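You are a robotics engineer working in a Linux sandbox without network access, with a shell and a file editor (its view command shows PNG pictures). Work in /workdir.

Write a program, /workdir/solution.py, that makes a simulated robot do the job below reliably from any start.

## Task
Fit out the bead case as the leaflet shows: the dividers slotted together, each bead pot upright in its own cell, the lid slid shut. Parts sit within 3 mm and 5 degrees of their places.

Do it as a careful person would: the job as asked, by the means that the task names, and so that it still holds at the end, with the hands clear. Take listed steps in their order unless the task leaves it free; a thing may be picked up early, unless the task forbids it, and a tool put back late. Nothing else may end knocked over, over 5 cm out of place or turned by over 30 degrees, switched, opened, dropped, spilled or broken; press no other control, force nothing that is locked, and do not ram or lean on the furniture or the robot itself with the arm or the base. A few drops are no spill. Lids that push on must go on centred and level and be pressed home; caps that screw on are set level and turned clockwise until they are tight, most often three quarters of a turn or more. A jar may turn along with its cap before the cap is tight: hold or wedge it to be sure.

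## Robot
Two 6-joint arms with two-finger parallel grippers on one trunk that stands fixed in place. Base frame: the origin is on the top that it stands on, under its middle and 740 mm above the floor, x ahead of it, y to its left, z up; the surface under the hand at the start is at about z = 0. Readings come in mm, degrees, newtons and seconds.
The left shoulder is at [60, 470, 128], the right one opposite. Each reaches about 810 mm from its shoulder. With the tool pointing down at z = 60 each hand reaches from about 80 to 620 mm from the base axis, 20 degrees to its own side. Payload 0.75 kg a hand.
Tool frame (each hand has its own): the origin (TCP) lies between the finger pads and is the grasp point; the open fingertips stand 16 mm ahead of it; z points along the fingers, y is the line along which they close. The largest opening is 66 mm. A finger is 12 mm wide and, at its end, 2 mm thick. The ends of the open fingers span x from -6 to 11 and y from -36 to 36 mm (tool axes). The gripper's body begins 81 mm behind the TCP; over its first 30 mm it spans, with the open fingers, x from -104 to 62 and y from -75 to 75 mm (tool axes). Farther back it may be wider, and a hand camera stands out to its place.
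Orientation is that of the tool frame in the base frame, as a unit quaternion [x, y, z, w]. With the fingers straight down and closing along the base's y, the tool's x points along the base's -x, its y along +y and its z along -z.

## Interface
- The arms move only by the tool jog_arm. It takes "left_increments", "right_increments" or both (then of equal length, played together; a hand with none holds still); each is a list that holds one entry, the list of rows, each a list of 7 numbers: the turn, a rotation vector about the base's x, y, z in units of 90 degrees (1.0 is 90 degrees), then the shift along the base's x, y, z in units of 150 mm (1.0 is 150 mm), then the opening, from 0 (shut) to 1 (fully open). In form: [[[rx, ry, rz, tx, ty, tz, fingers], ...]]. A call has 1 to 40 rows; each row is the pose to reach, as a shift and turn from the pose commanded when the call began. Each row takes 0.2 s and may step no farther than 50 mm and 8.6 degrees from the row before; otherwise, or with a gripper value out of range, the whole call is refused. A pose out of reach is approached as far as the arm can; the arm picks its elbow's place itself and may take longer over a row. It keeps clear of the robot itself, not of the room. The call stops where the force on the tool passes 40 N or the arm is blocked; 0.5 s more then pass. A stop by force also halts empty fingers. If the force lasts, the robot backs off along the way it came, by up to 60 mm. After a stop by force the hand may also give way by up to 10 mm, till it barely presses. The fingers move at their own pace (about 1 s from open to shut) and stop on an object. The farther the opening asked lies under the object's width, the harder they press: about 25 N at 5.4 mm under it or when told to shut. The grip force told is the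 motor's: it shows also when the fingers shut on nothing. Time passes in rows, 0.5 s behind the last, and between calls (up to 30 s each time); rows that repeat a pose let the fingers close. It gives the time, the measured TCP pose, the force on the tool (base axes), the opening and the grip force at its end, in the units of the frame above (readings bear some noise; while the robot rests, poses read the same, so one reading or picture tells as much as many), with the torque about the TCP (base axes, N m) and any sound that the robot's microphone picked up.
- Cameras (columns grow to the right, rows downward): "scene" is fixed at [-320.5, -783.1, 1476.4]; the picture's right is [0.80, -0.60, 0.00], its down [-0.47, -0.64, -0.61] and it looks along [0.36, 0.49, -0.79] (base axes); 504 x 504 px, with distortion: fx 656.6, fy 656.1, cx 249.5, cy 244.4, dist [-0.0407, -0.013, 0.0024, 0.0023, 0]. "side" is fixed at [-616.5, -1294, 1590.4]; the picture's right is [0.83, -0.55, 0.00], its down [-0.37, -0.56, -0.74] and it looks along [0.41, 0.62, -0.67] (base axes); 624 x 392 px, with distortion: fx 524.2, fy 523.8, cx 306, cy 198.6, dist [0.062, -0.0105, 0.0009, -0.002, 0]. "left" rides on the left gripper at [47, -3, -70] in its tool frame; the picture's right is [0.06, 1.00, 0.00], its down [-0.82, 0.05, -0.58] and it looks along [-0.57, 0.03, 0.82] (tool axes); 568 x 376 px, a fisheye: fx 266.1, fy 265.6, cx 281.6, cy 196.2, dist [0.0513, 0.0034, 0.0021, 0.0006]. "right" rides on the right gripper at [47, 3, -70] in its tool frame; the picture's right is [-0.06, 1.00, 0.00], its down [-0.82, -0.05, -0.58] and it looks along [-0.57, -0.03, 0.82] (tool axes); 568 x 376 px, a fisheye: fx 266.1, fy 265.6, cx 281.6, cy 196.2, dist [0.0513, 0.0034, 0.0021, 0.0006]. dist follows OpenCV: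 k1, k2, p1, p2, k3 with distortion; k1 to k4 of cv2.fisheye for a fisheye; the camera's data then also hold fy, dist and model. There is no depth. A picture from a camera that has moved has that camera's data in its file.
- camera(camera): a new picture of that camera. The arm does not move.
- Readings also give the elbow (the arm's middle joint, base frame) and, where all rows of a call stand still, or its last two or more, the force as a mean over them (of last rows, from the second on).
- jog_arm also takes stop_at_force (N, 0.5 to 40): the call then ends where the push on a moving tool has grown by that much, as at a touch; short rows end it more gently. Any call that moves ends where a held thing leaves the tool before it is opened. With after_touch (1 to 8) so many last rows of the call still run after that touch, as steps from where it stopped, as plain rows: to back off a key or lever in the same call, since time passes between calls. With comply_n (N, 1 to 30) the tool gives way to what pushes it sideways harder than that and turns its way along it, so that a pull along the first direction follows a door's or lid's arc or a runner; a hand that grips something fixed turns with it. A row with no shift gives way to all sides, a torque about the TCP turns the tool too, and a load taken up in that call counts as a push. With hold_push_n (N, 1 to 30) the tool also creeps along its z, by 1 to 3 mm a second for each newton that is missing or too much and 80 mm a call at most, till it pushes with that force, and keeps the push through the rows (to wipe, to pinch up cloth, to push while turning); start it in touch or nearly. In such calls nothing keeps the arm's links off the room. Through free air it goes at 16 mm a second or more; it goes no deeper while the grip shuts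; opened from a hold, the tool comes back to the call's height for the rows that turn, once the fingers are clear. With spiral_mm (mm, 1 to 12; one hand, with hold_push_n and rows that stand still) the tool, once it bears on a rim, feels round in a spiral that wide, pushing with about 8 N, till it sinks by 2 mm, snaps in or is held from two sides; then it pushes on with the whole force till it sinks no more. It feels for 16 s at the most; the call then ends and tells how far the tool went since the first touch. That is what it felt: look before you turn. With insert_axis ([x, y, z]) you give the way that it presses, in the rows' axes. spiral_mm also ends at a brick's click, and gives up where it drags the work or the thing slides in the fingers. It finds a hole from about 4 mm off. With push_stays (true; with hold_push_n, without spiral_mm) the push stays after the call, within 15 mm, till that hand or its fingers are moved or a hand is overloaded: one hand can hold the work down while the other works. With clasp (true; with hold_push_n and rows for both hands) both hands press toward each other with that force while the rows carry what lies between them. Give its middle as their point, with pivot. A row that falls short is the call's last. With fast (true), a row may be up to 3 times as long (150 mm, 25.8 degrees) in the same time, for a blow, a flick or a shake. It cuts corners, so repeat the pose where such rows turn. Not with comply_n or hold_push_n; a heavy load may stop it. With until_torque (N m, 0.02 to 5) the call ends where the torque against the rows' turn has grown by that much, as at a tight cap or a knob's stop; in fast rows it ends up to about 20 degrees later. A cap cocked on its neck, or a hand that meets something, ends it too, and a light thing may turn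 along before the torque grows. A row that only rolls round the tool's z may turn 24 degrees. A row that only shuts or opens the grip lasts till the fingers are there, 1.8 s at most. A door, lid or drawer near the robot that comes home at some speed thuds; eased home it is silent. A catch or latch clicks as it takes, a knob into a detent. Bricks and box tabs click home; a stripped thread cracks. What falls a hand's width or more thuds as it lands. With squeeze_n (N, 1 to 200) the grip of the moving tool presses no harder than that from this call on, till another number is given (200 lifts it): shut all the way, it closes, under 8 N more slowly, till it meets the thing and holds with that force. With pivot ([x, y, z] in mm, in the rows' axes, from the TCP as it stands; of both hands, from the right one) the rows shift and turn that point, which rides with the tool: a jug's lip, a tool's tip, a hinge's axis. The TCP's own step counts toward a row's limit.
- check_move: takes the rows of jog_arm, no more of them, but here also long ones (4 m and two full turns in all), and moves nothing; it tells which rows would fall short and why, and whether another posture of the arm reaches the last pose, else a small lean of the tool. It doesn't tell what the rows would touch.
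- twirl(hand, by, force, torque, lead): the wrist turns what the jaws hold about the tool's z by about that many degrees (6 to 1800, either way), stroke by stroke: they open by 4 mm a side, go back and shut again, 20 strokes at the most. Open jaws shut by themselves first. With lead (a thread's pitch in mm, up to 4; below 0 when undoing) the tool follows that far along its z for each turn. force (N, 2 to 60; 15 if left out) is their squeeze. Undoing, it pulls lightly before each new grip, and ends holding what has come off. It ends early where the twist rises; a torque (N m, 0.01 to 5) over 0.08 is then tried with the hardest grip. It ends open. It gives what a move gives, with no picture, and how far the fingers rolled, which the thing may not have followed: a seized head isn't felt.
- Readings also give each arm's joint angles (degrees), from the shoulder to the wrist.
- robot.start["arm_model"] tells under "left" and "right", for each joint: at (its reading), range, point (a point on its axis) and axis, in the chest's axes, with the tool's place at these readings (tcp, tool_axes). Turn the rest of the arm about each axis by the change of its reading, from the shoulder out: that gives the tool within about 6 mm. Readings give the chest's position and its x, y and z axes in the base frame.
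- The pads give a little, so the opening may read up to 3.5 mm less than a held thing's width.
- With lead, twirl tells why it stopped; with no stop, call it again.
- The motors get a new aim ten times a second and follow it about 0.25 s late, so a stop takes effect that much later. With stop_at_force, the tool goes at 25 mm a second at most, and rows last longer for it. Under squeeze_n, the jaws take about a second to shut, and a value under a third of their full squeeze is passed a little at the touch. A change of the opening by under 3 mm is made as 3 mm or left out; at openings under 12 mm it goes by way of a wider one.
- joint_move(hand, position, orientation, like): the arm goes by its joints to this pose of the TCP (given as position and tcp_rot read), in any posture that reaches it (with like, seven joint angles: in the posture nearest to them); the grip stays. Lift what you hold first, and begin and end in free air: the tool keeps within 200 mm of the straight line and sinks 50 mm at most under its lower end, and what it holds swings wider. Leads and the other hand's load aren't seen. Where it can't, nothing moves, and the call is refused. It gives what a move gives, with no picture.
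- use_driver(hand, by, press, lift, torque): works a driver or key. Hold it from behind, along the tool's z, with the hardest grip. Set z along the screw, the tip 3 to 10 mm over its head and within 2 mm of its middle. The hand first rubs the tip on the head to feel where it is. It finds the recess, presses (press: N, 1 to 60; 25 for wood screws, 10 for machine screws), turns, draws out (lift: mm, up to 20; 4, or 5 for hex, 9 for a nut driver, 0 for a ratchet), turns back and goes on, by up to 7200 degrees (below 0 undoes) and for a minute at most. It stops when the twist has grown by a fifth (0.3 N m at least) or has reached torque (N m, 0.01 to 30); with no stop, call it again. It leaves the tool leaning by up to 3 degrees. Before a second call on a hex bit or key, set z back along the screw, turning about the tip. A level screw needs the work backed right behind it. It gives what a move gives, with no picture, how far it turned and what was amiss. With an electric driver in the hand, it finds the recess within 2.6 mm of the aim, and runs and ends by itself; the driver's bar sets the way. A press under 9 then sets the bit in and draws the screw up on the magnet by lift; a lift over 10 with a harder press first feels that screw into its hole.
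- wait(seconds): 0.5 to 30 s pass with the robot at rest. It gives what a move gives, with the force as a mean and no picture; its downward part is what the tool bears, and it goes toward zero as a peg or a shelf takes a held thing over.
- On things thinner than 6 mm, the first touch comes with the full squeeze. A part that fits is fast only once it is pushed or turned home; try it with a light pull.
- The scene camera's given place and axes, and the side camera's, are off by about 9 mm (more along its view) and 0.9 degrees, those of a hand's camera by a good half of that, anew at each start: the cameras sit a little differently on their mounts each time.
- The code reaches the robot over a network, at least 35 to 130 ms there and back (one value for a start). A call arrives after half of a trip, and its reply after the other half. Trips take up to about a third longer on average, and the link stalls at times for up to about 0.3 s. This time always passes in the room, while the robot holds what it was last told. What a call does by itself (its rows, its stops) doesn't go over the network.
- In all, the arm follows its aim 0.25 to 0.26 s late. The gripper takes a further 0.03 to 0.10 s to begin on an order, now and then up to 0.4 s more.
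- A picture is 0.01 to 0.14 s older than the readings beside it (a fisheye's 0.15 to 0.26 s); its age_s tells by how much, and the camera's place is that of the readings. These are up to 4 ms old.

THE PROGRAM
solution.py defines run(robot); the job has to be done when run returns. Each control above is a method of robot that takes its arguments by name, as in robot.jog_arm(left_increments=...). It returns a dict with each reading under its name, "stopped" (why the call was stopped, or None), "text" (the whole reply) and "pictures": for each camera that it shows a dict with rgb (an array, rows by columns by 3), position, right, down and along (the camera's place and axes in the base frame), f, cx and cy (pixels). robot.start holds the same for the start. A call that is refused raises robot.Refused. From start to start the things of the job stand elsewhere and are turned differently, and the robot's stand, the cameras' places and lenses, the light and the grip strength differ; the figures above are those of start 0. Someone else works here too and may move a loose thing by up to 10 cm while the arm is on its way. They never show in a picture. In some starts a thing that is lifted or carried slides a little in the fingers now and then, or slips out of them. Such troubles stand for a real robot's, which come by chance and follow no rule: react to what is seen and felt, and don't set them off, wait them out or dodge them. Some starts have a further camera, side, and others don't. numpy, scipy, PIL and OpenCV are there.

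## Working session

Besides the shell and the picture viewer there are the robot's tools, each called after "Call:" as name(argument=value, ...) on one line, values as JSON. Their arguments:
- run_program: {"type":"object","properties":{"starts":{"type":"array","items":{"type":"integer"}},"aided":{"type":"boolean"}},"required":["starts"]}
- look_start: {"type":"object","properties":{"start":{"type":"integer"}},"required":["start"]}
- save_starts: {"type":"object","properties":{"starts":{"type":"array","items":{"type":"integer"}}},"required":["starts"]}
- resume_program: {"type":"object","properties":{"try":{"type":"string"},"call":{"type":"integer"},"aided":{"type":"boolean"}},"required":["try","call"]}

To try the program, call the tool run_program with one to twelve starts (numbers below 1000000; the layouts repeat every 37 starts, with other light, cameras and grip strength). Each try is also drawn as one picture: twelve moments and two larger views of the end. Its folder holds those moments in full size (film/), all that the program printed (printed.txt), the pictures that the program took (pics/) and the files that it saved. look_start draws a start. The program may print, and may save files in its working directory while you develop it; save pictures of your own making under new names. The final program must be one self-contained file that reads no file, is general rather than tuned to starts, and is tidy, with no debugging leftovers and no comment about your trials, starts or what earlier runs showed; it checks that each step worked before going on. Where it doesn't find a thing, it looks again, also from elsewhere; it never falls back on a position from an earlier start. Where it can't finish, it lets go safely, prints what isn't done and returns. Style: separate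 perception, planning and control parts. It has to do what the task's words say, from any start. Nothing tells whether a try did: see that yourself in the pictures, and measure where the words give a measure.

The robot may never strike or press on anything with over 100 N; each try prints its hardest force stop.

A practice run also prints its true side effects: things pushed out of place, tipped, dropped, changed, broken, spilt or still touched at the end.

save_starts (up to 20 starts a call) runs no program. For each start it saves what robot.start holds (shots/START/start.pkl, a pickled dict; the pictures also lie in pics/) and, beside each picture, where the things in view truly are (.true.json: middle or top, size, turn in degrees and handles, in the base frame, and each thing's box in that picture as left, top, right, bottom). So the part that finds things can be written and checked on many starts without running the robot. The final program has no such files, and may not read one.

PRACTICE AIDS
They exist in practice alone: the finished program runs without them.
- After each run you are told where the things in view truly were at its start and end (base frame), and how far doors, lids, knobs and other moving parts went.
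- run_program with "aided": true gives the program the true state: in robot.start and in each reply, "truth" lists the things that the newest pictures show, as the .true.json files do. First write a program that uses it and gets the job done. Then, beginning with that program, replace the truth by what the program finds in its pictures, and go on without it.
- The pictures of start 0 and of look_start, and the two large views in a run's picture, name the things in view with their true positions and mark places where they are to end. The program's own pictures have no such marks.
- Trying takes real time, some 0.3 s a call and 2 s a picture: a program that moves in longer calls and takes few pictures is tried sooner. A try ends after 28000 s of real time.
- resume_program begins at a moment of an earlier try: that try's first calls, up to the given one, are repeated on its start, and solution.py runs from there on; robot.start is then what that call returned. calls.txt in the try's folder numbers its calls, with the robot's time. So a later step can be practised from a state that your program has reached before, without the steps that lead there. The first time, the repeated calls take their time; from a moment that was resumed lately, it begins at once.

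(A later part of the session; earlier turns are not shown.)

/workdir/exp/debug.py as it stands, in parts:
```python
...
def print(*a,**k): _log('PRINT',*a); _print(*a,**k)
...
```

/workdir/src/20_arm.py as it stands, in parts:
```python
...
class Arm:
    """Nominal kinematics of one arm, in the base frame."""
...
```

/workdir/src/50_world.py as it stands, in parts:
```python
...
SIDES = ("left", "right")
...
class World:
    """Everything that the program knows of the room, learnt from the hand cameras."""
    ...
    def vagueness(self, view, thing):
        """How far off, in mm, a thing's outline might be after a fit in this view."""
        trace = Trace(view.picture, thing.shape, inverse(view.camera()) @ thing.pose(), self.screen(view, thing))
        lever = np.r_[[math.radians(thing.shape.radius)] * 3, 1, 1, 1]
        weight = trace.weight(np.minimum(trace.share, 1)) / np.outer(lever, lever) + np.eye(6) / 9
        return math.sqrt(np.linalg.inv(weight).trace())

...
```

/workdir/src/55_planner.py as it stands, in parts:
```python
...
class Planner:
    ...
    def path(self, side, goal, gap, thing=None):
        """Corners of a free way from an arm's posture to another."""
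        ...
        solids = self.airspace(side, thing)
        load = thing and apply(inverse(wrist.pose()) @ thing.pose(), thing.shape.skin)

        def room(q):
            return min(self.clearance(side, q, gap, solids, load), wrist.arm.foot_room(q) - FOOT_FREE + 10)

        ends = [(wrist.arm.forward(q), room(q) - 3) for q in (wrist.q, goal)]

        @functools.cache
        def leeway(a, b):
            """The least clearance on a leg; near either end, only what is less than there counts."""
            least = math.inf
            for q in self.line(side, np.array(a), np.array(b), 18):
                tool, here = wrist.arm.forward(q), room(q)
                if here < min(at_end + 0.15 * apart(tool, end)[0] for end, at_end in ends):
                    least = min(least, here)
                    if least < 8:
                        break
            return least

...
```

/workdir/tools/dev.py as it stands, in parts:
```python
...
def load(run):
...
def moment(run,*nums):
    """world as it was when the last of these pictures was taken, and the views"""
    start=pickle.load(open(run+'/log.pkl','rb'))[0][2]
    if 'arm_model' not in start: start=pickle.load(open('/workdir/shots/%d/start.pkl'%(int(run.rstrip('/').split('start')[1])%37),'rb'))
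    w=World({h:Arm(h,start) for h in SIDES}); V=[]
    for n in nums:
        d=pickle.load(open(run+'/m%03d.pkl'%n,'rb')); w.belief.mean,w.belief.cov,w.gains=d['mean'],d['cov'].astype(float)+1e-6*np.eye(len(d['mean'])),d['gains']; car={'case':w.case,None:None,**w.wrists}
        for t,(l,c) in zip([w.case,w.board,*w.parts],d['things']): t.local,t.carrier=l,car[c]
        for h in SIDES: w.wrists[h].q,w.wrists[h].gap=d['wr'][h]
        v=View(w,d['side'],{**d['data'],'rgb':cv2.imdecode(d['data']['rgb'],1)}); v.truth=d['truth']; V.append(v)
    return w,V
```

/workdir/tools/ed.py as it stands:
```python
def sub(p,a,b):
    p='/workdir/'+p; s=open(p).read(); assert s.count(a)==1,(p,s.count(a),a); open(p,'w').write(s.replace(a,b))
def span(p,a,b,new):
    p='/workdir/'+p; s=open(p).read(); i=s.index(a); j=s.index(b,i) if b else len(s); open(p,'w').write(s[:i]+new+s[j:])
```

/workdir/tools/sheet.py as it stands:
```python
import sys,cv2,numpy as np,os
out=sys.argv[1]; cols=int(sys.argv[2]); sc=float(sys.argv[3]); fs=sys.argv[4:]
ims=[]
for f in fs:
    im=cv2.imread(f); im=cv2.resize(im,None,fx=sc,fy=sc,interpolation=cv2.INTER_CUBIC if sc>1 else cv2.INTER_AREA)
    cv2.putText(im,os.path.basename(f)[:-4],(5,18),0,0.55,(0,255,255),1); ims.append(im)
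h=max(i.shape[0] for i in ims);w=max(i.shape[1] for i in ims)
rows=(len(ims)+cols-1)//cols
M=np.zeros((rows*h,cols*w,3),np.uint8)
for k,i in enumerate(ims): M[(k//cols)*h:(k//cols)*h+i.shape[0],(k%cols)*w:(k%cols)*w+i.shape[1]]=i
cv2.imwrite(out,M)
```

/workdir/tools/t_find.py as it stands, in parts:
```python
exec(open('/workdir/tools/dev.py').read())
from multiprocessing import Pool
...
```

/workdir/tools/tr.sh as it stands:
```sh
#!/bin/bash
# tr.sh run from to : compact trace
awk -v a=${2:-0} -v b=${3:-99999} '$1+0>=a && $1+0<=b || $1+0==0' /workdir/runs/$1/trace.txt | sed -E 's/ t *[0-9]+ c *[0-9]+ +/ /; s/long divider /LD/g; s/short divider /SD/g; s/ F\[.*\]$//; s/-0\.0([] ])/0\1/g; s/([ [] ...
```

Call:
run_program(starts=[46,60,62,71,73,41,64,37,55,42,51,70], aided=true)

```text
start 46: the program ran to its end; ended at 1751 s after 735 calls; force stops 0; side effects: none; picture: runs/024_start46/film.png
truly, at the start (base frame, mm): long divider middle [367.0, -255.0, 26.0], turned -90.0 degrees; long divider middle [399.0, -255.0, 26.0], turned -90.0 degrees; short divider middle [431.0, -255.0, 26.0], turned -90.0 degrees; short divider middle [463.0, -255.0, 26.0], turned -90.0 degrees; red bead pot middle [432.0, -90.0, 32.0], turned -177.0 degrees; orange bead pot middle [177.0, 400.0, 18.0], turned 4.0 degrees; yellow bead pot middle [332.0, 340.0, 32.0], turned -113.0 degrees; green bead pot middle [118.0, -123.0, 18.0], turned -87.0 degrees; teal bead pot middle [334.0, 231.0, 32.0], turned -35.0 degrees; blue bead pot middle [240.0, 294.0, 32.0], turned 118.0 degrees; purple bead pot middle [428.0, 72.0, 32.0], turned 178.0 degrees; pink bead pot middle [443.0, 251.0, 32.0], turned -126.0 degrees; white bead pot middle [452.0, 342.0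, 32.0], turned -90.0 degrees; sliding lid middle [257.0, -255.0, 31.0], turned -90.0 degrees; wooden bead case middle [305.0, -10.0, 41.0], turned -90.0 degrees; green project board middle [325.0, -40.0, 11.0], turned -90.0 degrees
truly, at the end (base frame, mm): long divider middle [279.0, -11.0, 31.0], turned -90.0 degrees; long divider middle [331.0, -11.0, 31.0], turned -90.0 degrees; short divider middle [305.0, 19.0, 31.0], turned -180.0 degrees; short divider middle [305.0, -41.0, 31.0], turned -180.0 degrees; red bead pot middle [358.0, 51.0, 37.0], turned -161.0 degrees; orange bead pot middle [357.0, -11.0, 37.0], turned -146.0 degrees; yellow bead pot middle [358.0, -71.0, 37.0], turned 68.0 degrees; green bead pot middle [305.0, 48.0, 37.0], turned 126.0 degrees; teal bead pot middle [306.0, -11.0, 37.0], turned -34.0 degrees; blue bead pot middle [305.0, -72.0, 37.0], turned 104.0 degrees; purple bead pot middle [253.0, 49.0, 37.0], turned -46.0 degrees; pink bead pot middle [252.0, -11.0, 37.0], turned -1.0 degrees; white bead pot middle [255.0, -71.0, 37.0], turned -74.0 degrees; sliding lid middle [305.0, -15.0, 71.0], turned -90.0 degrees
Trying the orange pot again: no hand can bring the orange pot to its place
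Trying the pink pot again: the pink pot is not in the fingers
Done.
real 2429 cpu 449 calls 735

start 60: the program ran to its end; ended at 1437 s after 589 calls; force stops 0; side effects: none; picture: runs/024_start60/film.png
truly, at the start (base frame, mm): long divider middle [367.0, -205.0, 26.0], turned -90.0 degrees; long divider middle [399.0, -205.0, 26.0], turned -90.0 degrees; short divider middle [431.0, -205.0, 26.0], turned -90.0 degrees; short divider middle [463.0, -205.0, 26.0], turned -90.0 degrees; red bead pot middle [305.0, 195.0, 32.0], turned -90.0 degrees; orange bead pot middle [190.0, 313.0, 32.0], turned 45.0 degrees; yellow bead pot middle [442.0, 405.0, 32.0], turned 116.0 degrees; green bead pot middle [201.0, 227.0, 32.0], turned -169.0 degrees; teal bead pot middle [464.0, 256.0, 32.0], turned -176.0 degrees; blue bead pot middle [195.0, 457.0, 18.0], turned -179.0 degrees; purple bead pot middle [456.0, -35.0, 32.0], turned -62.0 degrees; pink bead pot middle [479.0, 324.0, 32.0], turned 35.0 degrees; white bead pot middle [347.0, 403.0, 32.0], turned -83.0 degrees; sliding lid middle [257.0, -205.0, 31.0], turned -90.0 degrees; wooden bead case middle [305.0, 40.0, 41.0], turned -90.0 degrees; green project board middle [325.0, 10.0, 11.0], turned -90.0 degrees
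truly, at the end (base frame, mm): long divider middle [279.0, 41.0, 31.0], turned -90.0 degrees; long divider middle [331.0, 41.0, 31.0], turned -90.0 degrees; short divider middle [305.0, 71.0, 31.0], turned 0.0 degrees; short divider middle [305.0, 11.0, 31.0], turned 180.0 degrees; red bead pot middle [356.0, 100.0, 37.0], turned 165.0 degrees; orange bead pot middle [358.0, 41.0, 37.0], turned 89.0 degrees; yellow bead pot middle [357.0, -20.0, 37.0], turned 101.0 degrees; green bead pot middle [306.0, 100.0, 37.0], turned 161.0 degrees; teal bead pot middle [306.0, 40.0, 37.0], turned 169.0 degrees; blue bead pot middle [305.0, -19.0, 37.0], turned -118.0 degrees; purple bead pot middle [254.0, 101.0, 37.0], turned 117.0 degrees; pink bead pot middle [254.0, 40.0, 37.0], turned 35.0 degrees; white bead pot middle [254.0, -19.0, 37.0], turned -83.0 degrees; sliding lid middle [306.0, 37.0, 71.0], turned -90.0 degrees
Done.
real 2029 cpu 331 calls 589

start 62: the program ran to its end; ended at 1448 s after 596 calls; force stops 0; side effects: none; picture: runs/024_start62/film.png
truly, at the start (base frame, mm): long divider middle [367.0, -255.0, 26.0], turned -90.0 degrees; long divider middle [399.0, -255.0, 26.0], turned -90.0 degrees; short divider middle [431.0, -255.0, 26.0], turned -90.0 degrees; short divider middle [463.0, -255.0, 26.0], turned -90.0 degrees; red bead pot middle [274.0, 132.0, 32.0], turned -143.0 degrees; orange bead pot middle [184.0, 280.0, 32.0], turned 93.0 degrees; yellow bead pot middle [295.0, 335.0, 32.0], turned 20.0 degrees; green bead pot middle [182.0, 106.0, 32.0], turned -126.0 degrees; teal bead pot middle [372.0, 327.0, 32.0], turned 83.0 degrees; blue bead pot middle [185.0, 408.0, 18.0], turned 177.0 degrees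; purple bead pot middle [438.0, 28.0, 32.0], turned 59.0 degrees; pink bead pot middle [477.0, 298.0, 32.0], turned 110.0 degrees; white bead pot middle [389.0, 205.0, 32.0], turned -107.0 degrees; sliding lid middle [257.0, -255.0, 31.0], turned -90.0 degrees; wooden bead case middle [305.0, -10.0, 41.0], turned -90.0 degrees; green project board middle [325.0, -40.0, 11.0], turned -90.0 degrees
truly, at the end (base frame, mm): long divider middle [280.0, -10.0, 31.0], turned -90.0 degrees; long divider middle [332.0, -10.0, 31.0], turned -90.0 degrees; short divider middle [306.0, -39.0, 31.0], turned -180.0 degrees; short divider middle [306.0, 20.0, 31.0], turned -180.0 degrees; red bead pot middle [357.0, 50.0, 37.0], turned 142.0 degrees; orange bead pot middle [359.0, -9.0, 37.0], turned 138.0 degrees; yellow bead pot middle [358.0, -70.0, 37.0], turned -160.0 degrees; green bead pot middle [306.0, 50.0, 37.0], turned -141.0 degrees; teal bead pot middle [306.0, -11.0, 37.0], turned 84.0 degrees; blue bead pot middle [306.0, -69.0, 37.0], turned -154.0 degrees; purple bead pot middle [254.0, 49.0, 37.0], turned -151.0 degrees; pink bead pot middle [254.0, -10.0, 37.0], turned 110.0 degrees; white bead pot middle [253.0, -71.0, 37.0], turned -78.0 degrees; sliding lid middle [306.0, -14.0, 71.0], turned -90.0 degrees
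Done.
real 2182 cpu 377 calls 596

start 71: the program ran to its end; ended at 1478 s after 626 calls; force stops 0; side effects: none; picture: runs/024_start71/film.png
truly, at the start (base frame, mm): long divider middle [367.0, -205.0, 26.0], turned -90.0 degrees; long divider middle [399.0, -205.0, 26.0], turned -90.0 degrees; short divider middle [431.0, -205.0, 26.0], turned -90.0 degrees; short divider middle [463.0, -205.0, 26.0], turned -90.0 degrees; red bead pot middle [437.0, 164.0, 32.0], turned 170.0 degrees; orange bead pot middle [214.0, 452.0, 18.0], turned -3.0 degrees; yellow bead pot middle [295.0, 264.0, 32.0], turned -9.0 degrees; green bead pot middle [177.0, 73.0, 32.0], turned 177.0 degrees; teal bead pot middle [313.0, 450.0, 18.0], turned 179.0 degrees; blue bead pot middle [215.0, 340.0, 32.0], turned 89.0 degrees; purple bead pot middle [433.0, -53.0, 32.0], turned 127.0 degrees; pink bead pot middle [442.0, 366.0, 32.0], turned 64.0 degrees; white bead pot middle [529.0, 300.0, 18.0], turned -87.0 degrees; sliding lid middle [257.0, -205.0, 31.0], turned -90.0 degrees; wooden bead case middle [305.0, 40.0, 41.0], turned -90.0 degrees; green project board middle [325.0, 10.0, 11.0], turned -90.0 degrees
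truly, at the end (base frame, mm): long divider middle [332.0, 40.0, 31.0], turned -90.0 degrees; long divider middle [280.0, 40.0, 31.0], turned -90.0 degrees; short divider middle [306.0, 70.0, 31.0], turned 0.0 degrees; short divider middle [307.0, 10.0, 31.0], turned -180.0 degrees; red bead pot middle [357.0, 99.0, 37.0], turned 65.0 degrees; orange bead pot middle [359.0, 41.0, 37.0], turned -152.0 degrees; yellow bead pot middle [359.0, -19.0, 37.0], turned -9.0 degrees; green bead pot middle [307.0, 99.0, 37.0], turned 117.0 degrees; teal bead pot middle [306.0, 40.0, 37.0], turned -131.0 degrees; blue bead pot middle [307.0, -20.0, 37.0], turned 73.0 degrees; purple bead pot middle [255.0, 100.0, 37.0], turned -53.0 degrees; pink bead pot middle [256.0, 39.0, 37.0], turned 63.0 degrees; white bead pot middle [256.0, -21.0, 37.0], turned 65.0 degrees; sliding lid middle [306.0, 36.0, 71.0], turned -90.0 degrees
Trying the white pot again: the white pot sits otherwise in the fingers than planned
Done.
real 2227 cpu 389 calls 626

start 73: the program ran to its end; ended at 339 s after 92 calls; force stops 0; side effects: none; picture: runs/024_start73/film.png
truly, at the start (base frame, mm): long divider middle [367.0, -255.0, 26.0], turned -90.0 degrees; long divider middle [399.0, -255.0, 26.0], turned -90.0 degrees; short divider middle [431.0, -255.0, 26.0], turned -90.0 degrees; short divider middle [463.0, -255.0, 26.0], turned -90.0 degrees; red bead pot middle [348.0, 170.0, 32.0], turned -45.0 degrees; orange bead pot middle [248.0, 408.0, 18.0], turned -178.0 degrees; yellow bead pot middle [484.0, 282.0, 32.0], turned -33.0 degrees; green bead pot middle [170.0, 217.0, 32.0], turned -78.0 degrees; teal bead pot middle [388.0, 305.0, 32.0],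 turned 77.0 degrees; blue bead pot middle [118.0, 343.0, 18.0], turned -96.0 degrees; purple bead pot middle [413.0, 123.0, 32.0], turned 104.0 degrees; pink bead pot middle [309.0, 255.0, 32.0], turned 56.0 degrees; white bead pot middle [483.0, 219.0, 32.0], turned 20.0 degrees; sliding lid middle [257.0, -255.0, 31.0], turned -90.0 degrees; wooden bead case middle [305.0, -10.0, 41.0], turned -90.0 degrees; green project board middle [325.0, -40.0, 11.0], turned -90.0 degrees
truly, at the end (base frame, mm): long divider middle [367.0, -255.0, 26.0], turned -90.0 degrees; long divider middle [399.0, -255.0, 26.0], turned -90.0 degrees; short divider middle [431.0, -255.0, 26.0], turned -90.0 degrees; short divider middle [463.0, -255.0, 26.0], turned -90.0 degrees; red bead pot middle [348.0, 170.0, 32.0], turned -45.0 degrees; orange bead pot middle [248.0, 408.0, 18.0], turned -178.0 degrees; yellow bead pot middle [484.0, 282.0, 32.0], turned -33.0 degrees; green bead pot middle [170.0, 217.0, 32.0], turned -78.0 degrees; teal bead pot middle [388.0, 305.0, 32.0], turned 77.0 degrees; blue bead pot middle [118.0, 343.0, 18.0], turned -96.0 degrees; purple bead pot middle [413.0, 123.0, 32.0], turned 104.0 degrees; pink bead pot middle [309.0, 255.0, 32.0], turned 56.0 degrees; white bead pot middle [483.0, 219.0, 32.0], turned 20.0 degrees; sliding lid middle [257.0, -255.0, 31.0], turned -90.0 degrees
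Giving up: not found: white pot
Not done: long divider 1, long divider 2, short divider 1, short divider 2, red pot, orange pot, yellow pot, green pot, teal pot, blue pot, purple pot, pink pot, white pot, lid
real 566 cpu 89 calls 92

start 41: the program ran to its end; ended at 1471 s after 585 calls; force stops 0; side effects: none; picture: runs/024_start41/film.png
truly, at the start (base frame, mm): long divider middle [367.0, -255.0, 26.0], turned -90.0 degrees; long divider middle [399.0, -255.0, 26.0], turned -90.0 degrees; short divider middle [431.0, -255.0, 26.0], turned -90.0 degrees; short divider middle [463.0, -255.0, 26.0], turned -90.0 degrees; red bead pot middle [439.0, -5.0, 32.0], turned -32.0 degrees; orange bead pot middle [138.0, 199.0, 20.0], turned 81.0 degrees; yellow bead pot middle [530.0, 210.0, 18.0], turned -88.0 degrees; green bead pot middle [193.0, 254.0, 32.0], turned -168.0 degrees; teal bead pot middle [433.0, 201.0, 32.0], turned 16.0 degrees; blue bead pot middle [121.0, -17.0, 18.0], turned 95.0 degrees; purple bead pot middle [372.0, 132.0, 32.0], turned -22.0 degrees; pink bead pot middle [376.0, 402.0, 18.0], turned -2.0 degrees; white bead pot middle [360.0, 213.0, 32.0], turned -131.0 degrees; sliding lid middle [257.0, -255.0, 31.0], turned -90.0 degrees; wooden bead case middle [305.0, -10.0, 41.0], turned -90.0 degrees; green project board middle [325.0, -40.0, 11.0], turned -90.0 degrees
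truly, at the end (base frame, mm): long divider middle [279.0, -10.0, 31.0], turned -90.0 degrees; long divider middle [331.0, -10.0, 31.0], turned -90.0 degrees; short divider middle [305.0, 20.0, 31.0], turned 180.0 degrees; short divider middle [305.0, -40.0, 31.0], turned 180.0 degrees; red bead pot middle [358.0, 50.0, 37.0], turned -32.0 degrees; orange bead pot middle [358.0, -10.0, 37.0], turned 141.0 degrees; yellow bead pot middle [357.0, -72.0, 37.0], turned -101.0 degrees; green bead pot middle [306.0, 49.0, 37.0], turned 177.0 degrees; teal bead pot middle [306.0, -11.0, 37.0], turned 16.0 degrees; blue bead pot middle [444.0, 305.0, 32.0], turned 168.0 degrees; purple bead pot middle [372.0, 132.0, 32.0], turned -22.0 degrees; pink bead pot middle [376.0, 402.0, 18.0], turned -2.0 degrees; white bead pot middle [360.0, 213.0, 32.0], turned -131.0 degrees; sliding lid middle [257.0, -255.0, 31.0], turned -90.0 degrees
Trying the blue pot again: the case does not show where it was
Trying the blue pot again: the blue pot sits otherwise in the fingers than planned
Trying the blue pot again: the case does not show where it was
Trying the blue pot again: the blue pot sits otherwise in the fingers than planned
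Trying the blue pot again: the case does not show where it was
Trying the blue pot again: the blue pot sits otherwise in the fingers than planned
Trying the blue pot again: the case does not show where it was
Trying the blue pot again: the case does not show where it was
Trying the blue pot again: the case does not show where it was
Giving up: the blue pot cannot be brought to its place
Not done: blue pot, purple pot, pink pot, white pot, lid
real 2205 cpu 407 calls 585

start 64: the program ran to its end; ended at 373 s after 92 calls; force stops 0; side effects: none; picture: runs/024_start64/film.png
truly, at the start (base frame, mm): long divider middle [367.0, -155.0, 26.0], turned -90.0 degrees; long divider middle [399.0, -155.0, 26.0], turned -90.0 degrees; short divider middle [431.0, -155.0, 26.0], turned -90.0 degrees; short divider middle [463.0, -155.0, 26.0], turned -90.0 degrees; red bead pot middle [467.0, 164.0, 32.0], turned -179.0 degrees; orange bead pot middle [188.0, 409.0, 32.0], turned 35.0 degrees; yellow bead pot middle [460.0, 370.0, 32.0], turned 81.0 degrees; green bead pot middle [244.0, 226.0, 32.0], turned -134.0 degrees; teal bead pot middle [373.0, 500.0, 18.0], turned -3.0 degrees; blue bead pot middle [130.0, 51.0, 18.0], turned 90.0 degrees; purple bead pot middle [462.0, 32.0, 32.0], turned -39.0 degrees; pink bead pot middle [296.0, 443.0, 32.0], turned -150.0 degrees; white bead pot middle [280.0, 293.0, 32.0], turned -2.0 degrees; sliding lid middle [257.0, -155.0, 31.0], turned -90.0 degrees; wooden bead case middle [305.0, 90.0, 41.0], turned -90.0 degrees; green project board middle [325.0, 60.0, 11.0], turned -90.0 degrees
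truly, at the end (base frame, mm): long divider middle [367.0, -155.0, 26.0], turned -90.0 degrees; long divider middle [399.0, -155.0, 26.0], turned -90.0 degrees; short divider middle [431.0, -155.0, 26.0], turned -90.0 degrees; short divider middle [463.0, -155.0, 26.0], turned -90.0 degrees; red bead pot middle [467.0, 164.0, 32.0], turned -179.0 degrees; orange bead pot middle [188.0, 409.0, 32.0], turned 35.0 degrees; yellow bead pot middle [460.0, 370.0, 32.0], turned 81.0 degrees; green bead pot middle [244.0, 226.0, 32.0], turned -134.0 degrees; teal bead pot middle [373.0, 500.0, 18.0], turned -3.0 degrees; blue bead pot middle [130.0, 51.0, 18.0], turned 90.0 degrees; purple bead pot middle [462.0, 32.0, 32.0], turned -39.0 degrees; pink bead pot middle [296.0, 443.0, 32.0], turned -150.0 degrees; white bead pot middle [280.0, 293.0, 32.0], turned -2.0 degrees; sliding lid middle [257.0, -155.0, 31.0], turned -90.0 degrees; wooden bead case middle [305.0, 90.0, 41.0], turned -90.0 degrees; brown tray middle [100.0, -655.0, 11.0], turned -90.0 degrees
Giving up: not found: white pot
Not done: long divider 1, long divider 2, short divider 1, short divider 2, red pot, orange pot, yellow pot, green pot, teal pot, blue pot, purple pot, pink pot, white pot, lid
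real 527 cpu 79 calls 92

start 37: the program ran to its end; ended at 1524 s after 622 calls; force stops 0; side effects: none; picture: runs/024_start37/film.png
truly, at the start (base frame, mm): long divider middle [367.0, -155.0, 26.0], turned -90.0 degrees; long divider middle [399.0, -155.0, 26.0], turned -90.0 degrees; short divider middle [431.0, -155.0, 26.0], turned -90.0 degrees; short divider middle [463.0, -155.0, 26.0], turned -90.0 degrees; red bead pot middle [340.0, 243.0, 32.0], turned 46.0 degrees; orange bead pot middle [134.0, 223.0, 20.0], turned 119.0 degrees; yellow bead pot middle [400.0, 345.0, 32.0], turned -151.0 degrees; green bead pot middle [244.0, 398.0, 32.0], turned 39.0 degrees; teal bead pot middle [305.0, 510.0, 18.0], turned -174.0 degrees; blue bead pot middle [181.0, 63.0, 32.0], turned -137.0 degrees; purple bead pot middle [443.0, 88.0, 32.0], turned 161.0 degrees; pink bead pot middle [436.0, 509.0, 18.0], turned -6.0 degrees; white bead pot middle [307.0, 377.0, 32.0], turned 73.0 degrees; sliding lid middle [257.0, -155.0, 31.0], turned -90.0 degrees; wooden bead case middle [305.0, 90.0, 41.0], turned -90.0 degrees; green project board middle [325.0, 60.0, 11.0], turned -90.0 degrees
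truly, at the end (base frame, mm): long divider middle [278.0, 88.0, 31.0], turned -90.0 degrees; long divider middle [330.0, 88.0, 31.0], turned -90.0 degrees; short divider middle [304.0, 118.0, 31.0], turned 0.0 degrees; short divider middle [304.0, 58.0, 31.0], turned 0.0 degrees; red bead pot middle [356.0, 148.0, 37.0], turned -73.0 degrees; orange bead pot middle [357.0, 88.0, 37.0], turned -165.0 degrees; yellow bead pot middle [358.0, 28.0, 37.0], turned -149.0 degrees; green bead pot middle [305.0, 148.0, 37.0], turned -35.0 degrees; teal bead pot middle [305.0, 88.0, 37.0], turned 94.0 degrees; blue bead pot middle [305.0, 27.0, 37.0], turned 179.0 degrees; purple bead pot middle [253.0, 148.0, 37.0], turned 56.0 degrees; pink bead pot middle [251.0, 88.0, 37.0], turned 101.0 degrees; white bead pot middle [254.0, 27.0, 37.0], turned 88.0 degrees; sliding lid middle [304.0, 84.0, 71.0], turned -90.0 degrees; brown tray middle [100.0, -655.0, 11.0], turned -90.0 degrees; wooden bead case middle [304.0, 88.0, 41.0], turned -90.0 degrees
Trying the short divider 1 again: the short divider 1 does not show where it should be
Trying the yellow pot again: the place of the yellow pot is not known
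Done.
real 2158 cpu 367 calls 622

start 55: the program ran to its end; ended at 1468 s after 677 calls; force stops 0; side effects: none; picture: runs/024_start55/film.png
truly, at the start (base frame, mm): long divider middle [367.0, -155.0, 26.0], turned -90.0 degrees; long divider middle [399.0, -155.0, 26.0], turned -90.0 degrees; short divider middle [431.0, -155.0, 26.0], turned -90.0 degrees; short divider middle [463.0, -155.0, 26.0], turned -90.0 degrees; red bead pot middle [333.0, 234.0, 32.0], turned -69.0 degrees; orange bead pot middle [190.0, 380.0, 32.0], turned 57.0 degrees; yellow bead pot middle [465.0, 424.0, 32.0], turned 48.0 degrees; green bead pot middle [131.0, 196.0, 20.0], turned 116.0 degrees; teal bead pot middle [402.0, 505.0, 18.0], turned 177.0 degrees; blue bead pot middle [178.0, 309.0, 32.0], turned -124.0 degrees; purple bead pot middle [460.0, 11.0, 32.0], turned 19.0 degrees; pink bead pot middle [405.0, 316.0, 32.0], turned 81.0 degrees; white bead pot middle [323.0, 335.0, 32.0], turned -99.0 degrees; sliding lid middle [257.0, -155.0, 31.0], turned -90.0 degrees; wooden bead case middle [305.0, 90.0, 41.0], turned -90.0 degrees; green project board middle [325.0, 60.0, 11.0], turned -90.0 degrees
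truly, at the end (base frame, mm): long divider middle [280.0, 91.0, 31.0], turned -90.0 degrees; long divider middle [332.0, 91.0, 31.0], turned -90.0 degrees; short divider middle [306.0, 121.0, 31.0], turned 0.0 degrees; short divider middle [306.0, 61.0, 31.0], turned 0.0 degrees; red bead pot middle [357.0, 150.0, 37.0], turned -159.0 degrees; orange bead pot middle [359.0, 92.0, 37.0], turned 88.0 degrees; yellow bead pot middle [359.0, 32.0, 37.0], turned 43.0 degrees; green bead pot middle [306.0, 150.0, 37.0], turned 101.0 degrees; teal bead pot middle [306.0, 91.0, 37.0], turned 4.0 degrees; blue bead pot middle [306.0, 30.0, 37.0], turned -123.0 degrees; purple bead pot middle [255.0, 151.0, 37.0], turned -157.0 degrees; pink bead pot middle [254.0, 89.0, 37.0], turned 97.0 degrees; white bead pot middle [256.0, 30.0, 37.0], turned -84.0 degrees; sliding lid middle [306.0, 86.0, 71.0], turned -90.0 degrees; wooden bead case middle [306.0, 91.0, 41.0], turned -90.0 degrees; brown tray middle [100.0, -655.0, 11.0], turned -90.0 degrees
Trying the yellow pot again: the place of the yellow pot is not known
Done.
real 2233 cpu 379 calls 677

start 42: the program ran to its end; ended at 1709 s after 745 calls; force stops 0; side effects: none; picture: runs/024_start42/film.png
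truly, at the start (base frame, mm): long divider middle [367.0, -255.0, 26.0], turned -90.0 degrees; long divider middle [399.0, -255.0, 26.0], turned -90.0 degrees; short divider middle [431.0, -255.0, 26.0], turned -90.0 degrees; short divider middle [463.0, -255.0, 26.0], turned -90.0 degrees; red bead pot middle [410.0, 141.0, 32.0], turned 170.0 degrees; orange bead pot middle [119.0, 282.0, 18.0], turned -86.0 degrees; yellow bead pot middle [377.0, 269.0, 32.0], turned -119.0 degrees; green bead pot middle [244.0, 357.0, 32.0], turned -62.0 degrees; teal bead pot middle [467.0, 327.0, 32.0], turned 28.0 degrees; blue bead pot middle [118.0, -39.0, 18.0], turned 90.0 degrees; purple bead pot middle [448.0, 4.0, 32.0], turned 6.0 degrees; pink bead pot middle [467.0, 249.0, 32.0], turned -114.0 degrees; white bead pot middle [400.0, 333.0, 32.0], turned 49.0 degrees; sliding lid middle [257.0, -255.0, 31.0], turned -90.0 degrees; wooden bead case middle [305.0, -10.0, 41.0], turned -90.0 degrees; green project board middle [325.0, -40.0, 11.0], turned -90.0 degrees
truly, at the end (base frame, mm): long divider middle [281.0, -10.0, 31.0], turned -89.0 degrees; long divider middle [333.0, -9.0, 31.0], turned -89.0 degrees; short divider middle [307.0, 21.0, 31.0], turned -179.0 degrees; short divider middle [308.0, -39.0, 31.0], turned -179.0 degrees; red bead pot middle [360.0, 52.0, 37.0], turned 66.0 degrees; orange bead pot middle [359.0, -9.0, 37.0], turned 5.0 degrees; yellow bead pot middle [360.0, -70.0, 37.0], turned -118.0 degrees; green bead pot middle [307.0, 50.0, 37.0], turned -106.0 degrees; teal bead pot middle [308.0, -10.0, 37.0], turned 14.0 degrees; blue bead pot middle [307.0, -68.0, 37.0], turned -101.0 degrees; purple bead pot middle [254.0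, 50.0, 37.0], turned -113.0 degrees; pink bead pot middle [256.0, -11.0, 37.0], turned -98.0 degrees; white bead pot middle [257.0, -70.0, 37.0], turned 64.0 degrees; sliding lid middle [308.0, -14.0, 71.0], turned -89.0 degrees
Trying the orange pot again: the case does not show where it was
Trying the orange pot again: the case does not show where it was
Trying the orange pot again: the orange pot sits otherwise in the fingers than planned
Trying the orange pot again: the case does not show where it was
Trying the orange pot again: the case does not show where it was
Trying the orange pot again: the orange pot sits otherwise in the fingers than planned
Trying the orange pot again: the case does not show where it was
Done.
real 2407 cpu 451 calls 745

start 51: the program ran to its end; ended at 1328 s after 578 calls; force stops 0; side effects: none; picture: runs/024_start51/film.png
truly, at the start (base frame, mm): long divider middle [367.0, -205.0, 26.0], turned -90.0 degrees; long divider middle [399.0, -205.0, 26.0], turned -90.0 degrees; short divider middle [431.0, -205.0, 26.0], turned -90.0 degrees; short divider middle [463.0, -205.0, 26.0], turned -90.0 degrees; red bead pot middle [280.0, 199.0, 32.0], turned 149.0 degrees; orange bead pot middle [217.0, 389.0, 32.0], turned -81.0 degrees; yellow bead pot middle [442.0, 250.0, 32.0], turned 12.0 degrees; green bead pot middle [141.0, 234.0, 20.0], turned -141.0 degrees; teal bead pot middle [326.0, 291.0, 32.0], turned -173.0 degrees; blue bead pot middle [264.0, 326.0, 32.0], turned 127.0 degrees; purple bead pot middle [376.0, 231.0, 32.0], turned 14.0 degrees; pink bead pot middle [320.0, 444.0, 18.0], turned -4.0 degrees; white bead pot middle [445.0, 342.0, 32.0], turned -138.0 degrees; sliding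 lid middle [257.0, -205.0, 31.0], turned -90.0 degrees; wooden bead case middle [305.0, 40.0, 41.0], turned -90.0 degrees; green project board middle [325.0, 10.0, 11.0], turned -90.0 degrees
truly, at the end (base frame, mm): long divider middle [280.0, 39.0, 31.0], turned -90.0 degrees; long divider middle [331.0, 39.0, 31.0], turned -90.0 degrees; short divider middle [305.0, 69.0, 31.0], turned 0.0 degrees; short divider middle [306.0, 10.0, 31.0], turned 180.0 degrees; red bead pot middle [357.0, 99.0, 37.0], turned 44.0 degrees; orange bead pot middle [358.0, 38.0, 37.0], turned -52.0 degrees; yellow bead pot middle [359.0, -22.0, 37.0], turned 11.0 degrees; green bead pot middle [306.0, 98.0, 37.0], turned -157.0 degrees; teal bead pot middle [306.0, 39.0, 37.0], turned -174.0 degrees; blue bead pot middle [305.0, -21.0, 37.0], turned 97.0 degrees; purple bead pot middle [254.0, 99.0, 37.0], turned -2.0 degrees; pink bead pot middle [252.0, 38.0, 37.0], turned 146.0 degrees; white bead pot middle [254.0, -22.0, 37.0], turned -124.0 degrees; sliding lid middle [306.0, 35.0, 71.0], turned -90.0 degrees; brown tray middle [100.0, -705.0, 11.0], turned -90.0 degrees
Done.
real 1997 cpu 340 calls 578

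start 70: the program ran to its end; ended at 1923 s after 802 calls; force stops 0; side effects: none; picture: runs/024_start70/film.png
truly, at the start (base frame, mm): long divider middle [367.0, -255.0, 26.0], turned -90.0 degrees; long divider middle [399.0, -255.0, 26.0], turned -90.0 degrees; short divider middle [431.0, -255.0, 26.0], turned -90.0 degrees; short divider middle [463.0, -255.0, 26.0], turned -90.0 degrees; red bead pot middle [390.0, 136.0, 32.0], turned 146.0 degrees; orange bead pot middle [191.0, 317.0, 32.0], turned -95.0 degrees; yellow bead pot middle [411.0, 272.0, 32.0], turned 54.0 degrees; green bead pot middle [145.0, 89.0, 20.0], turned 35.0 degrees; teal bead pot middle [518.0, 289.0, 18.0], turned 88.0 degrees; blue bead pot middle [188.0, 218.0, 32.0], turned -168.0 degrees; purple bead pot middle [463.0, 14.0, 32.0], turned -105.0 degrees; pink bead pot middle [363.0, 408.0, 18.0], turned -179.0 degrees; white bead pot middle [349.0, 293.0, 32.0], turned 96.0 degrees; sliding lid middle [257.0, -255.0, 31.0], turned -90.0 degrees; wooden bead case middle [305.0, -10.0, 41.0], turned -90.0 degrees; green project board middle [325.0, -40.0, 11.0], turned -90.0 degrees
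truly, at the end (base frame, mm): long divider middle [279.0, -10.0, 31.0], turned -90.0 degrees; long divider middle [331.0, -10.0, 31.0], turned -90.0 degrees; short divider middle [306.0, 20.0, 31.0], turned -180.0 degrees; short divider middle [305.0, -40.0, 31.0], turned -180.0 degrees; red bead pot middle [359.0, 50.0, 37.0], turned 64.0 degrees; orange bead pot middle [358.0, -11.0, 37.0], turned -146.0 degrees; yellow bead pot middle [359.0, -71.0, 37.0], turned 54.0 degrees; green bead pot middle [307.0, 48.0, 37.0], turned 21.0 degrees; teal bead pot middle [307.0, -12.0, 37.0], turned 93.0 degrees; blue bead pot middle [307.0, -70.0, 37.0], turned -167.0 degrees; purple bead pot middle [254.0, 49.0, 37.0], turned 76.0 degrees; pink bead pot middle [255.0, -12.0, 37.0], turned -18.0 degrees; white bead pot middle [255.0, -71.0, 37.0], turned 112.0 degrees; sliding lid middle [306.0, -14.0, 71.0], turned -90.0 degrees
Trying the orange pot again: the orange pot is not in the fingers
Done.
real 2532 cpu 458 calls 802
```

```bash
cd /workdir && export OMP_NUM_THREADS=1; tools/tr.sh 024_start73 | grep -E "adopt|PRINT" | tail -8; tools/tr.sh 024_start64 | grep -E "adopt|PRINT" | tail -8; n=$(grep "PRINT" runs/024_start41/trace.txt | head -1 | awk '{print $1}'); tools/tr.sh 024_start41 $((n-14)) $((n+32)) | grep -v " slide " | grep -v "see [a-z]* pot.*\[-\?[0-9.]* -\?[0-9.]* 2[45]"
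```

```text
 59 adopt blue pot 0.57 27 [-187.3 353.4 6.5] ax[-57.0 6.1]
 59 adopt purple pot 0.68 27 [107.1 133.1 20.0] ax[0 0]
 59 adopt pink pot 0.68 27 [3.2 264.6 20.2] ax[0 0]
 59 adopt white pot 0.00 27 None
 91 adopt yellow pot 0.68 27 [178.0 291.4 19.7] ax[0 0]
 91 adopt white pot 0.00 27 None
 91 PRINT Giving up: not found: white pot
 92 PRINT Not done: LD1, LD2, SD1, SD2, red pot, orange pot, yellow pot, green pot, teal pot, blue pot, purple pot, pink pot, white pot, lid
 62 adopt teal pot 0.63 27 [68.0 407.9 6.1] ax[2.0 57.3]
 62 adopt blue pot 0.59 18 [-176.0 -39.9 5.9] ax[-57.3 0.3]
 62 adopt purple pot 0.79 27 [155.5 -58.7 20.6] ax[0 0]
 62 adopt pink pot 0.69 27 [-8.7 351.6 20.6] ax[-0.1 0]
 62 adopt white pot 0.00 27 None
 91 adopt white pot 0.00 27 None
 91 PRINT Giving up: not found: white pot
 92 PRINT Not done: LD1, LD2, SD1, SD2, red pot, orange pot, yellow pot, green pot, teal pot, blue pot, purple pot, pink pot, white pot, lid
482 see blue pot 0.61 l0.61,l0.61 [0.8 -61.1 85.2] ax[-0.1 -0.4] TRUE[0 -59 86] yaw258 tilt2
484 see case 0.59 l0.59,l0.59 [-0.1 -19.4 29.6 0.1] TRUE[305 -10 41] yaw0
484 see blue pot 0.52 l0.52,l0.55,l0.53 [-0.6 -59.1 52.5] ax[0 0] TRUE[-1 -57 53] yaw258 tilt2
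487 see case 0.62 l0.62,l0.62 [-0.1 -19.4 29.7 0.1] TRUE[305 -10 41] yaw0
487 see blue pot 0.69 l0.58,l0.69 [-0.5 -51.2 32.2] ax[0 -3.7] TRUE[0 -57 30] yaw258 tilt3
496 see case 0.37 l0.37,l0.43,l0.42 [-0.1 -19.4 29.7 0.1] TRUE[305 -10 41] yaw0
496 PRINT Trying the blue pot again: the case does not show where it was
499 ROUTE blue pot left grip[0.75 0.00 -0.66] take(c0.00 gap0 room0.0) to[309 -71 37] lean0 leave(c0.75 gap38 room2.1)
500 travel l at[309 -70 125] q[58 26 86 46 35 -66] gap34.3
501 see blue pot 0.65 l0.48,l0.65,l0.64 [0.3 -65.8 87.8] ax[-0.4 2.5] TRUE[0 -66 88] yaw258 tilt1
501 PRINT Trying the blue pot again: the blue pot sits otherwise in the fingers than planned
503 ROUTE blue pot left grip[0.72 -0.00 -0.69] take(c0.00 gap0 room0.0) to[309 -71 37] lean0 leave(c0.60 gap40 room1.9)
504 travel l at[309 -64 124] q[58 26 85 41 37 -61] gap34.3
505 see blue pot 0.64 l0.64,l0.62 [0.2 -59.3 86.7] ax[0 -0.1] TRUE[0 -60 87] yaw259 tilt1
507 see case 0.61 l0.61,l0.61 [-0.1 -19.5 29.7 0.2] TRUE[305 -10 41] yaw0
507 see blue pot 0.58 l0.48,l0.58,l0.57 [0 -59.3 52.3] ax[-0.5 0.4] TRUE[0 -61 52] yaw259 tilt1
512 see case 0.58 l0.58,l0.59,l0.58 [-0.1 -19.5 29.7 0.2] TRUE[305 -10 41] yaw0
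512 see blue pot 0.70 l0.51,l0.70 [-1.2 -55.6 30.8] ax[0.9 -2.8] TRUE[-1 -61 29] yaw258 tilt2
518 see case 0.43 l0.36,l0.43,l0.42 [-0.1 -19.5 29.7 0.2] TRUE[305 -10 41] yaw0
518 PRINT Trying the blue pot again: the case does not show where it was
521 ROUTE blue pot left grip[0.75 -0.00 -0.66] take(c0.00 gap0 room0.0) to[309 -71 37] lean0 leave(c0.74 gap38 room2.1)
522 travel l at[309 -70 121] q[58 27 86 46 35 -66] gap34.3
523 see case 0.64 l0.64,l0.64 [-0.2 -19.6 29.7 0.2] TRUE[305 -10 41] yaw0
523 see blue pot 0.63 l0.47,l0.63,l0.57 [0.2 -65.8 84.1] ax[-0.3 2.1] TRUE[0 -66 84] yaw258 tilt1
523 PRINT Trying the blue pot again: the blue pot sits otherwise in the fingers than planned
526 ROUTE blue pot left grip[0.72 -0.00 -0.69] take(c0.00 gap0 room0.0) to[309 -71 37] lean0 leave(c0.60 gap40 room1.9)
527 travel l at[308 -65 125] q[58 26 85 41 37 -62] gap34.3
528 see blue pot 0.64 l0.64,l0.63 [-1.4 -60.2 87.9] ax[0.2 0] TRUE[-2 -60 88] yaw258 tilt1
```

```bash
cd /workdir && rm -f view/a.png; python3 tools/sheet.py view/a.png 2 0.55 runs/024_start41/v484.jpg runs/024_start41/v487.jpg runs/024_start41/v496.jpg runs/024_start41/v518.jpg; tools/tr.sh 024_start41 484 496 | grep slide
```

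```text
485 slide l to[309 -63 91] miss[0.7 0.9] gap34.3
486 slide l to[309 -63 68] miss[1.6 -0.5] gap34.3
488 slide l to[309 -69 65] miss[1.7 -2.2] gap34.3
489 slide l to[309 -69 65] miss[1.1 -1.0] gap34.3
490 slide l to[309 -69 65] miss[1.4 -0.7] gap34.3
491 slide l to[309 -69 65] miss[1.2 -0.4] gap34.3
492 slide l to[309 -69 59] miss[0.5 3.0] gap34.3
493 slide l to[309 -69 59] miss[0.8 3.0] gap34.3
494 slide l to[309 -69 59] miss[2.7 3.9] gap34.3
495 slide l to[309 -69 59] miss[1.0 2.8] gap34.3
```

View /workdir/view/a.png

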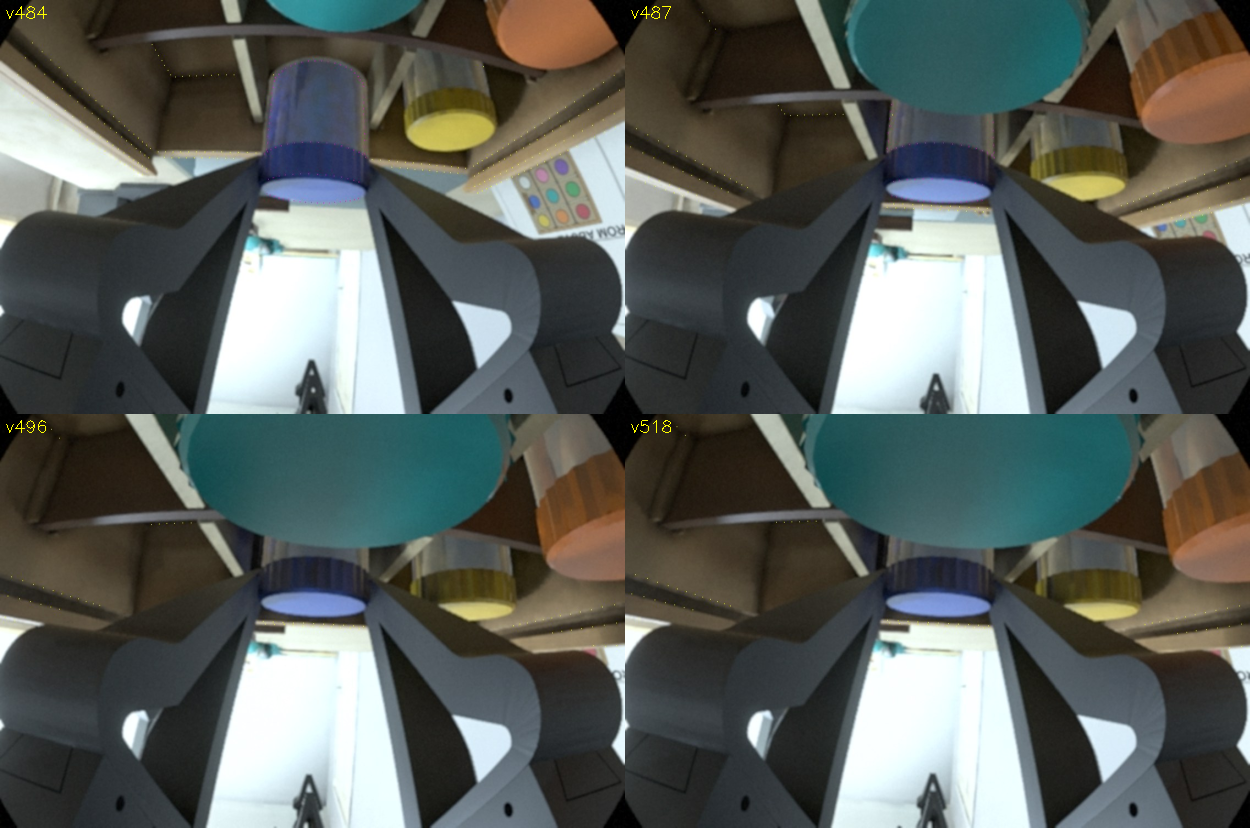

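```bash
cd /workdir && export OMP_NUM_THREADS=1 && python3 - <<'E'
import sys; sys.path.insert(0,'tools')
from ed import *
sub('tools/dev.py',"""    start=pickle.load(open(run+'/log.pkl','rb'))[0][2]
    if 'arm_model' not in start: start=pickle.load(open('/workdir/shots/%d/start.pkl'%(int(run.rstrip('/').split('start')[1])%37),'rb'))
    w=World({h:Arm(h,start) for h in SIDES}); V=[]
    for n in nums:""","""    w=World({h:Arm(h,_start0()) for h in SIDES}); V=[]
    for n in nums:""")
open('tools/dev.py','a').write('''
@functools.cache
def _start0(): return pickle.load(open('/workdir/shots/0/start.pkl','rb'))
''')
E
python3 - <<'E'
import pickle,numpy as np
for s in (0,8,9,27):
    st=pickle.load(open(f'/workdir/shots/{s}/start.pkl','rb')); print(st['arm_model']['left']['point'][1],st['arm_model']['right']['point'][1],st['chest position'])
E
cat > /tmp/c.py <<'E'
exec(open('/workdir/tools/dev.py').read())
import re
rows=[]
for run in sorted(glob.glob('runs/024_*')):
    for l in open(run+'/trace.txt'):
        m=re.match(r'\s*(\d+) t.*see (\w+) pot (\S+) (\S+) \[(.*?)\] ax\[(.*?)\] TRUE\[(.*?)\] yaw\S+ tilt(\d+)',l)
        if m and m.group(3)!='None':
            e=np.array(m.group(5).split(),float)-np.array(m.group(7).split(),float); T=np.array(m.group(7).split(),float)
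            if abs(T[0])<70 and abs(T[1])<80: rows.append((run,int(m.group(1)),m.group(2),m.group(4),e,T[2]))
print(len(rows))
out=[]
for k,(run,n,name,qs,e,z) in enumerate(rows):
    bad=np.linalg.norm(e[:2])>2.4
    if bad or k%12==0:
        w,V=moment(run,n); t=[p for p in w.pots if p.name.startswith(name+' ')][0]
        if t.local is None: continue
        held=isinstance(t.carrier,Wrist); out.append((bad,held,z,w.vagueness(V[0],t)))
        if bad: print(run[-7:],n,name,qs,e,z,'held' if held else '','v%.2f'%out[-1][3])
for held,lo,hi in ((1,70,200),(1,45,70),(1,20,45),(0,20,30)):
    print(held,lo,np.percentile([o[3] for o in out if not o[0] and o[1]==held and lo<o[2]<=hi],(0,25,50,75,90,100)))
E
python3 /tmp/c.py
```

```text
[60.0, 470.0, 0.0] [60.0, -470.0, 0.0] [0.0, -0.1, 128.0]
[60.0, 470.0, 0.0] [60.0, -470.0, 0.0] [-0.1, 0.1, 127.9]
[60.0, 470.0, 0.0] [60.0, -470.0, 0.0] [0.1, 0.0, 128.1]
[60.0, 470.0, 0.0] [60.0, -470.0, 0.0] [0.1, -0.1, 128.1]
653
start37 541 white l0.43,l0.54,l0.55 [ 2.6 -0.4 -3.9] 26.0 held v3.03
start41 487 blue l0.58,l0.69 [-0.5  5.8  2.2] 30.0 held v3.05
start41 512 blue l0.51,l0.70 [-0.2  5.4  1.8] 29.0 held v3.04
start41 534 blue l0.53,l0.67 [-0.4  5.   2.1] 28.0 held v3.04
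start42 347 orange l0.55,l0.56,l0.56 [ 1.5 -2.  -0.5] 88.0 held v3.02
start42 353 orange l0.40,l0.51,l0.25 [-4.8  1.7  2.1] 30.0 held v3.04
start42 365 orange l0.47,l0.59,l0.61 [ 2.  -1.5 -0.7] 84.0 held v3.02
start42 372 orange l0.58,l0.58,l0.58 [ 2.1 -1.8 -0.6] 53.0 held v3.02
start42 393 orange l0.41,l0.49,l0.45 [-4.4  1.5  2. ] 30.0 held v3.04
start42 405 orange l0.48,l0.60,l0.60 [ 2.2 -1.4 -1.1] 85.0 held v3.02
start42 412 orange l0.57,l0.58,l0.58 [ 2.  -2.1 -0.9] 51.0 held v3.02
start46 344 orange l0.64,l0.64 [ 2.4  0.5 -0.8] 87.0 held v3.02
start46 351 orange l0.30,l0.47,l0.44 [-4.5 -0.6  1.6] 30.0 held v3.04
start46 357 orange l0.41,l0.43,l0.21 [-5.   0.4  1.2] 25.0 held v3.04
start55 545 pink l0.51,l0.61,l0.61 [-2.7 -0.1  1.8] 25.0 held v3.04
start55 588 white l0.49,l0.57,l0.57 [-2.4 -0.3  1.6] 29.0 held v3.04
start55 595 white l0.46,l0.55,l0.55 [-3.2  1.4  1.6] 25.0 held v3.04
start60 405 blue l0.57,l0.60,l0.60 [-0.1 -2.9 -1. ] 52.0 held v3.02
start60 416 blue l0.65,l0.70 [ 0.9 -2.6 -1. ] 26.0 held v3.06
start62 394 blue l0.64,l0.65 [ 0.2 -4.  -0.3] 86.0 held v3.02
start62 396 blue l0.59,l0.65 [-0.7 -3.9 -0.6] 53.0 held v3.02
start62 401 blue l0.60,l0.73 [-0.5  5.2  1. ] 31.0 held v3.05
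start62 506 white l0.40,l0.52,l0.52 [ 4.1 -0.1 -4.9] 26.0 held v3.04
start70 277 red l0.57,l0.70 [-1.  -2.2  0.9] 52.0 held v3.04
start70 351 orange l0.54,l0.54,l0.55 [ 3.3  0.  -0.2] 88.0 held v3.02
start70 353 orange l0.50,l0.51,l0.48 [ 2.9 -0.5 -0.8] 54.0 held v3.02
start70 357 orange l0.34,l0.34,l0.48 [-6.1 -0.1  1.5] 30.0 held v3.05
start70 363 orange l0.45,l0.48,l0.45 [-6.1 -0.3  1.7] 25.0 held v3.05
start70 622 white l0.46,l0.54,l0.54 [ 2.4 -0.6 -3.5] 25.0 held v3.04
start71 534 white l0.55,l0.62,l0.65 [-1.9  1.6  1.2] 30.0 held v3.03
start71 542 white l0.45,l0.55,l0.54 [-2.9  1.2  1.8] 25.0 held v3.05
1 70 [3.02 3.02 3.02 3.02 3.21 4.54]
1 45 [3.02 3.02 3.02 3.02 3.03 4.77]
1 20 [3.02 3.02 3.03 3.04 4.03 4.67]
0 20 [3.05 3.06 3.09 3.12 3.31 3.97]
```

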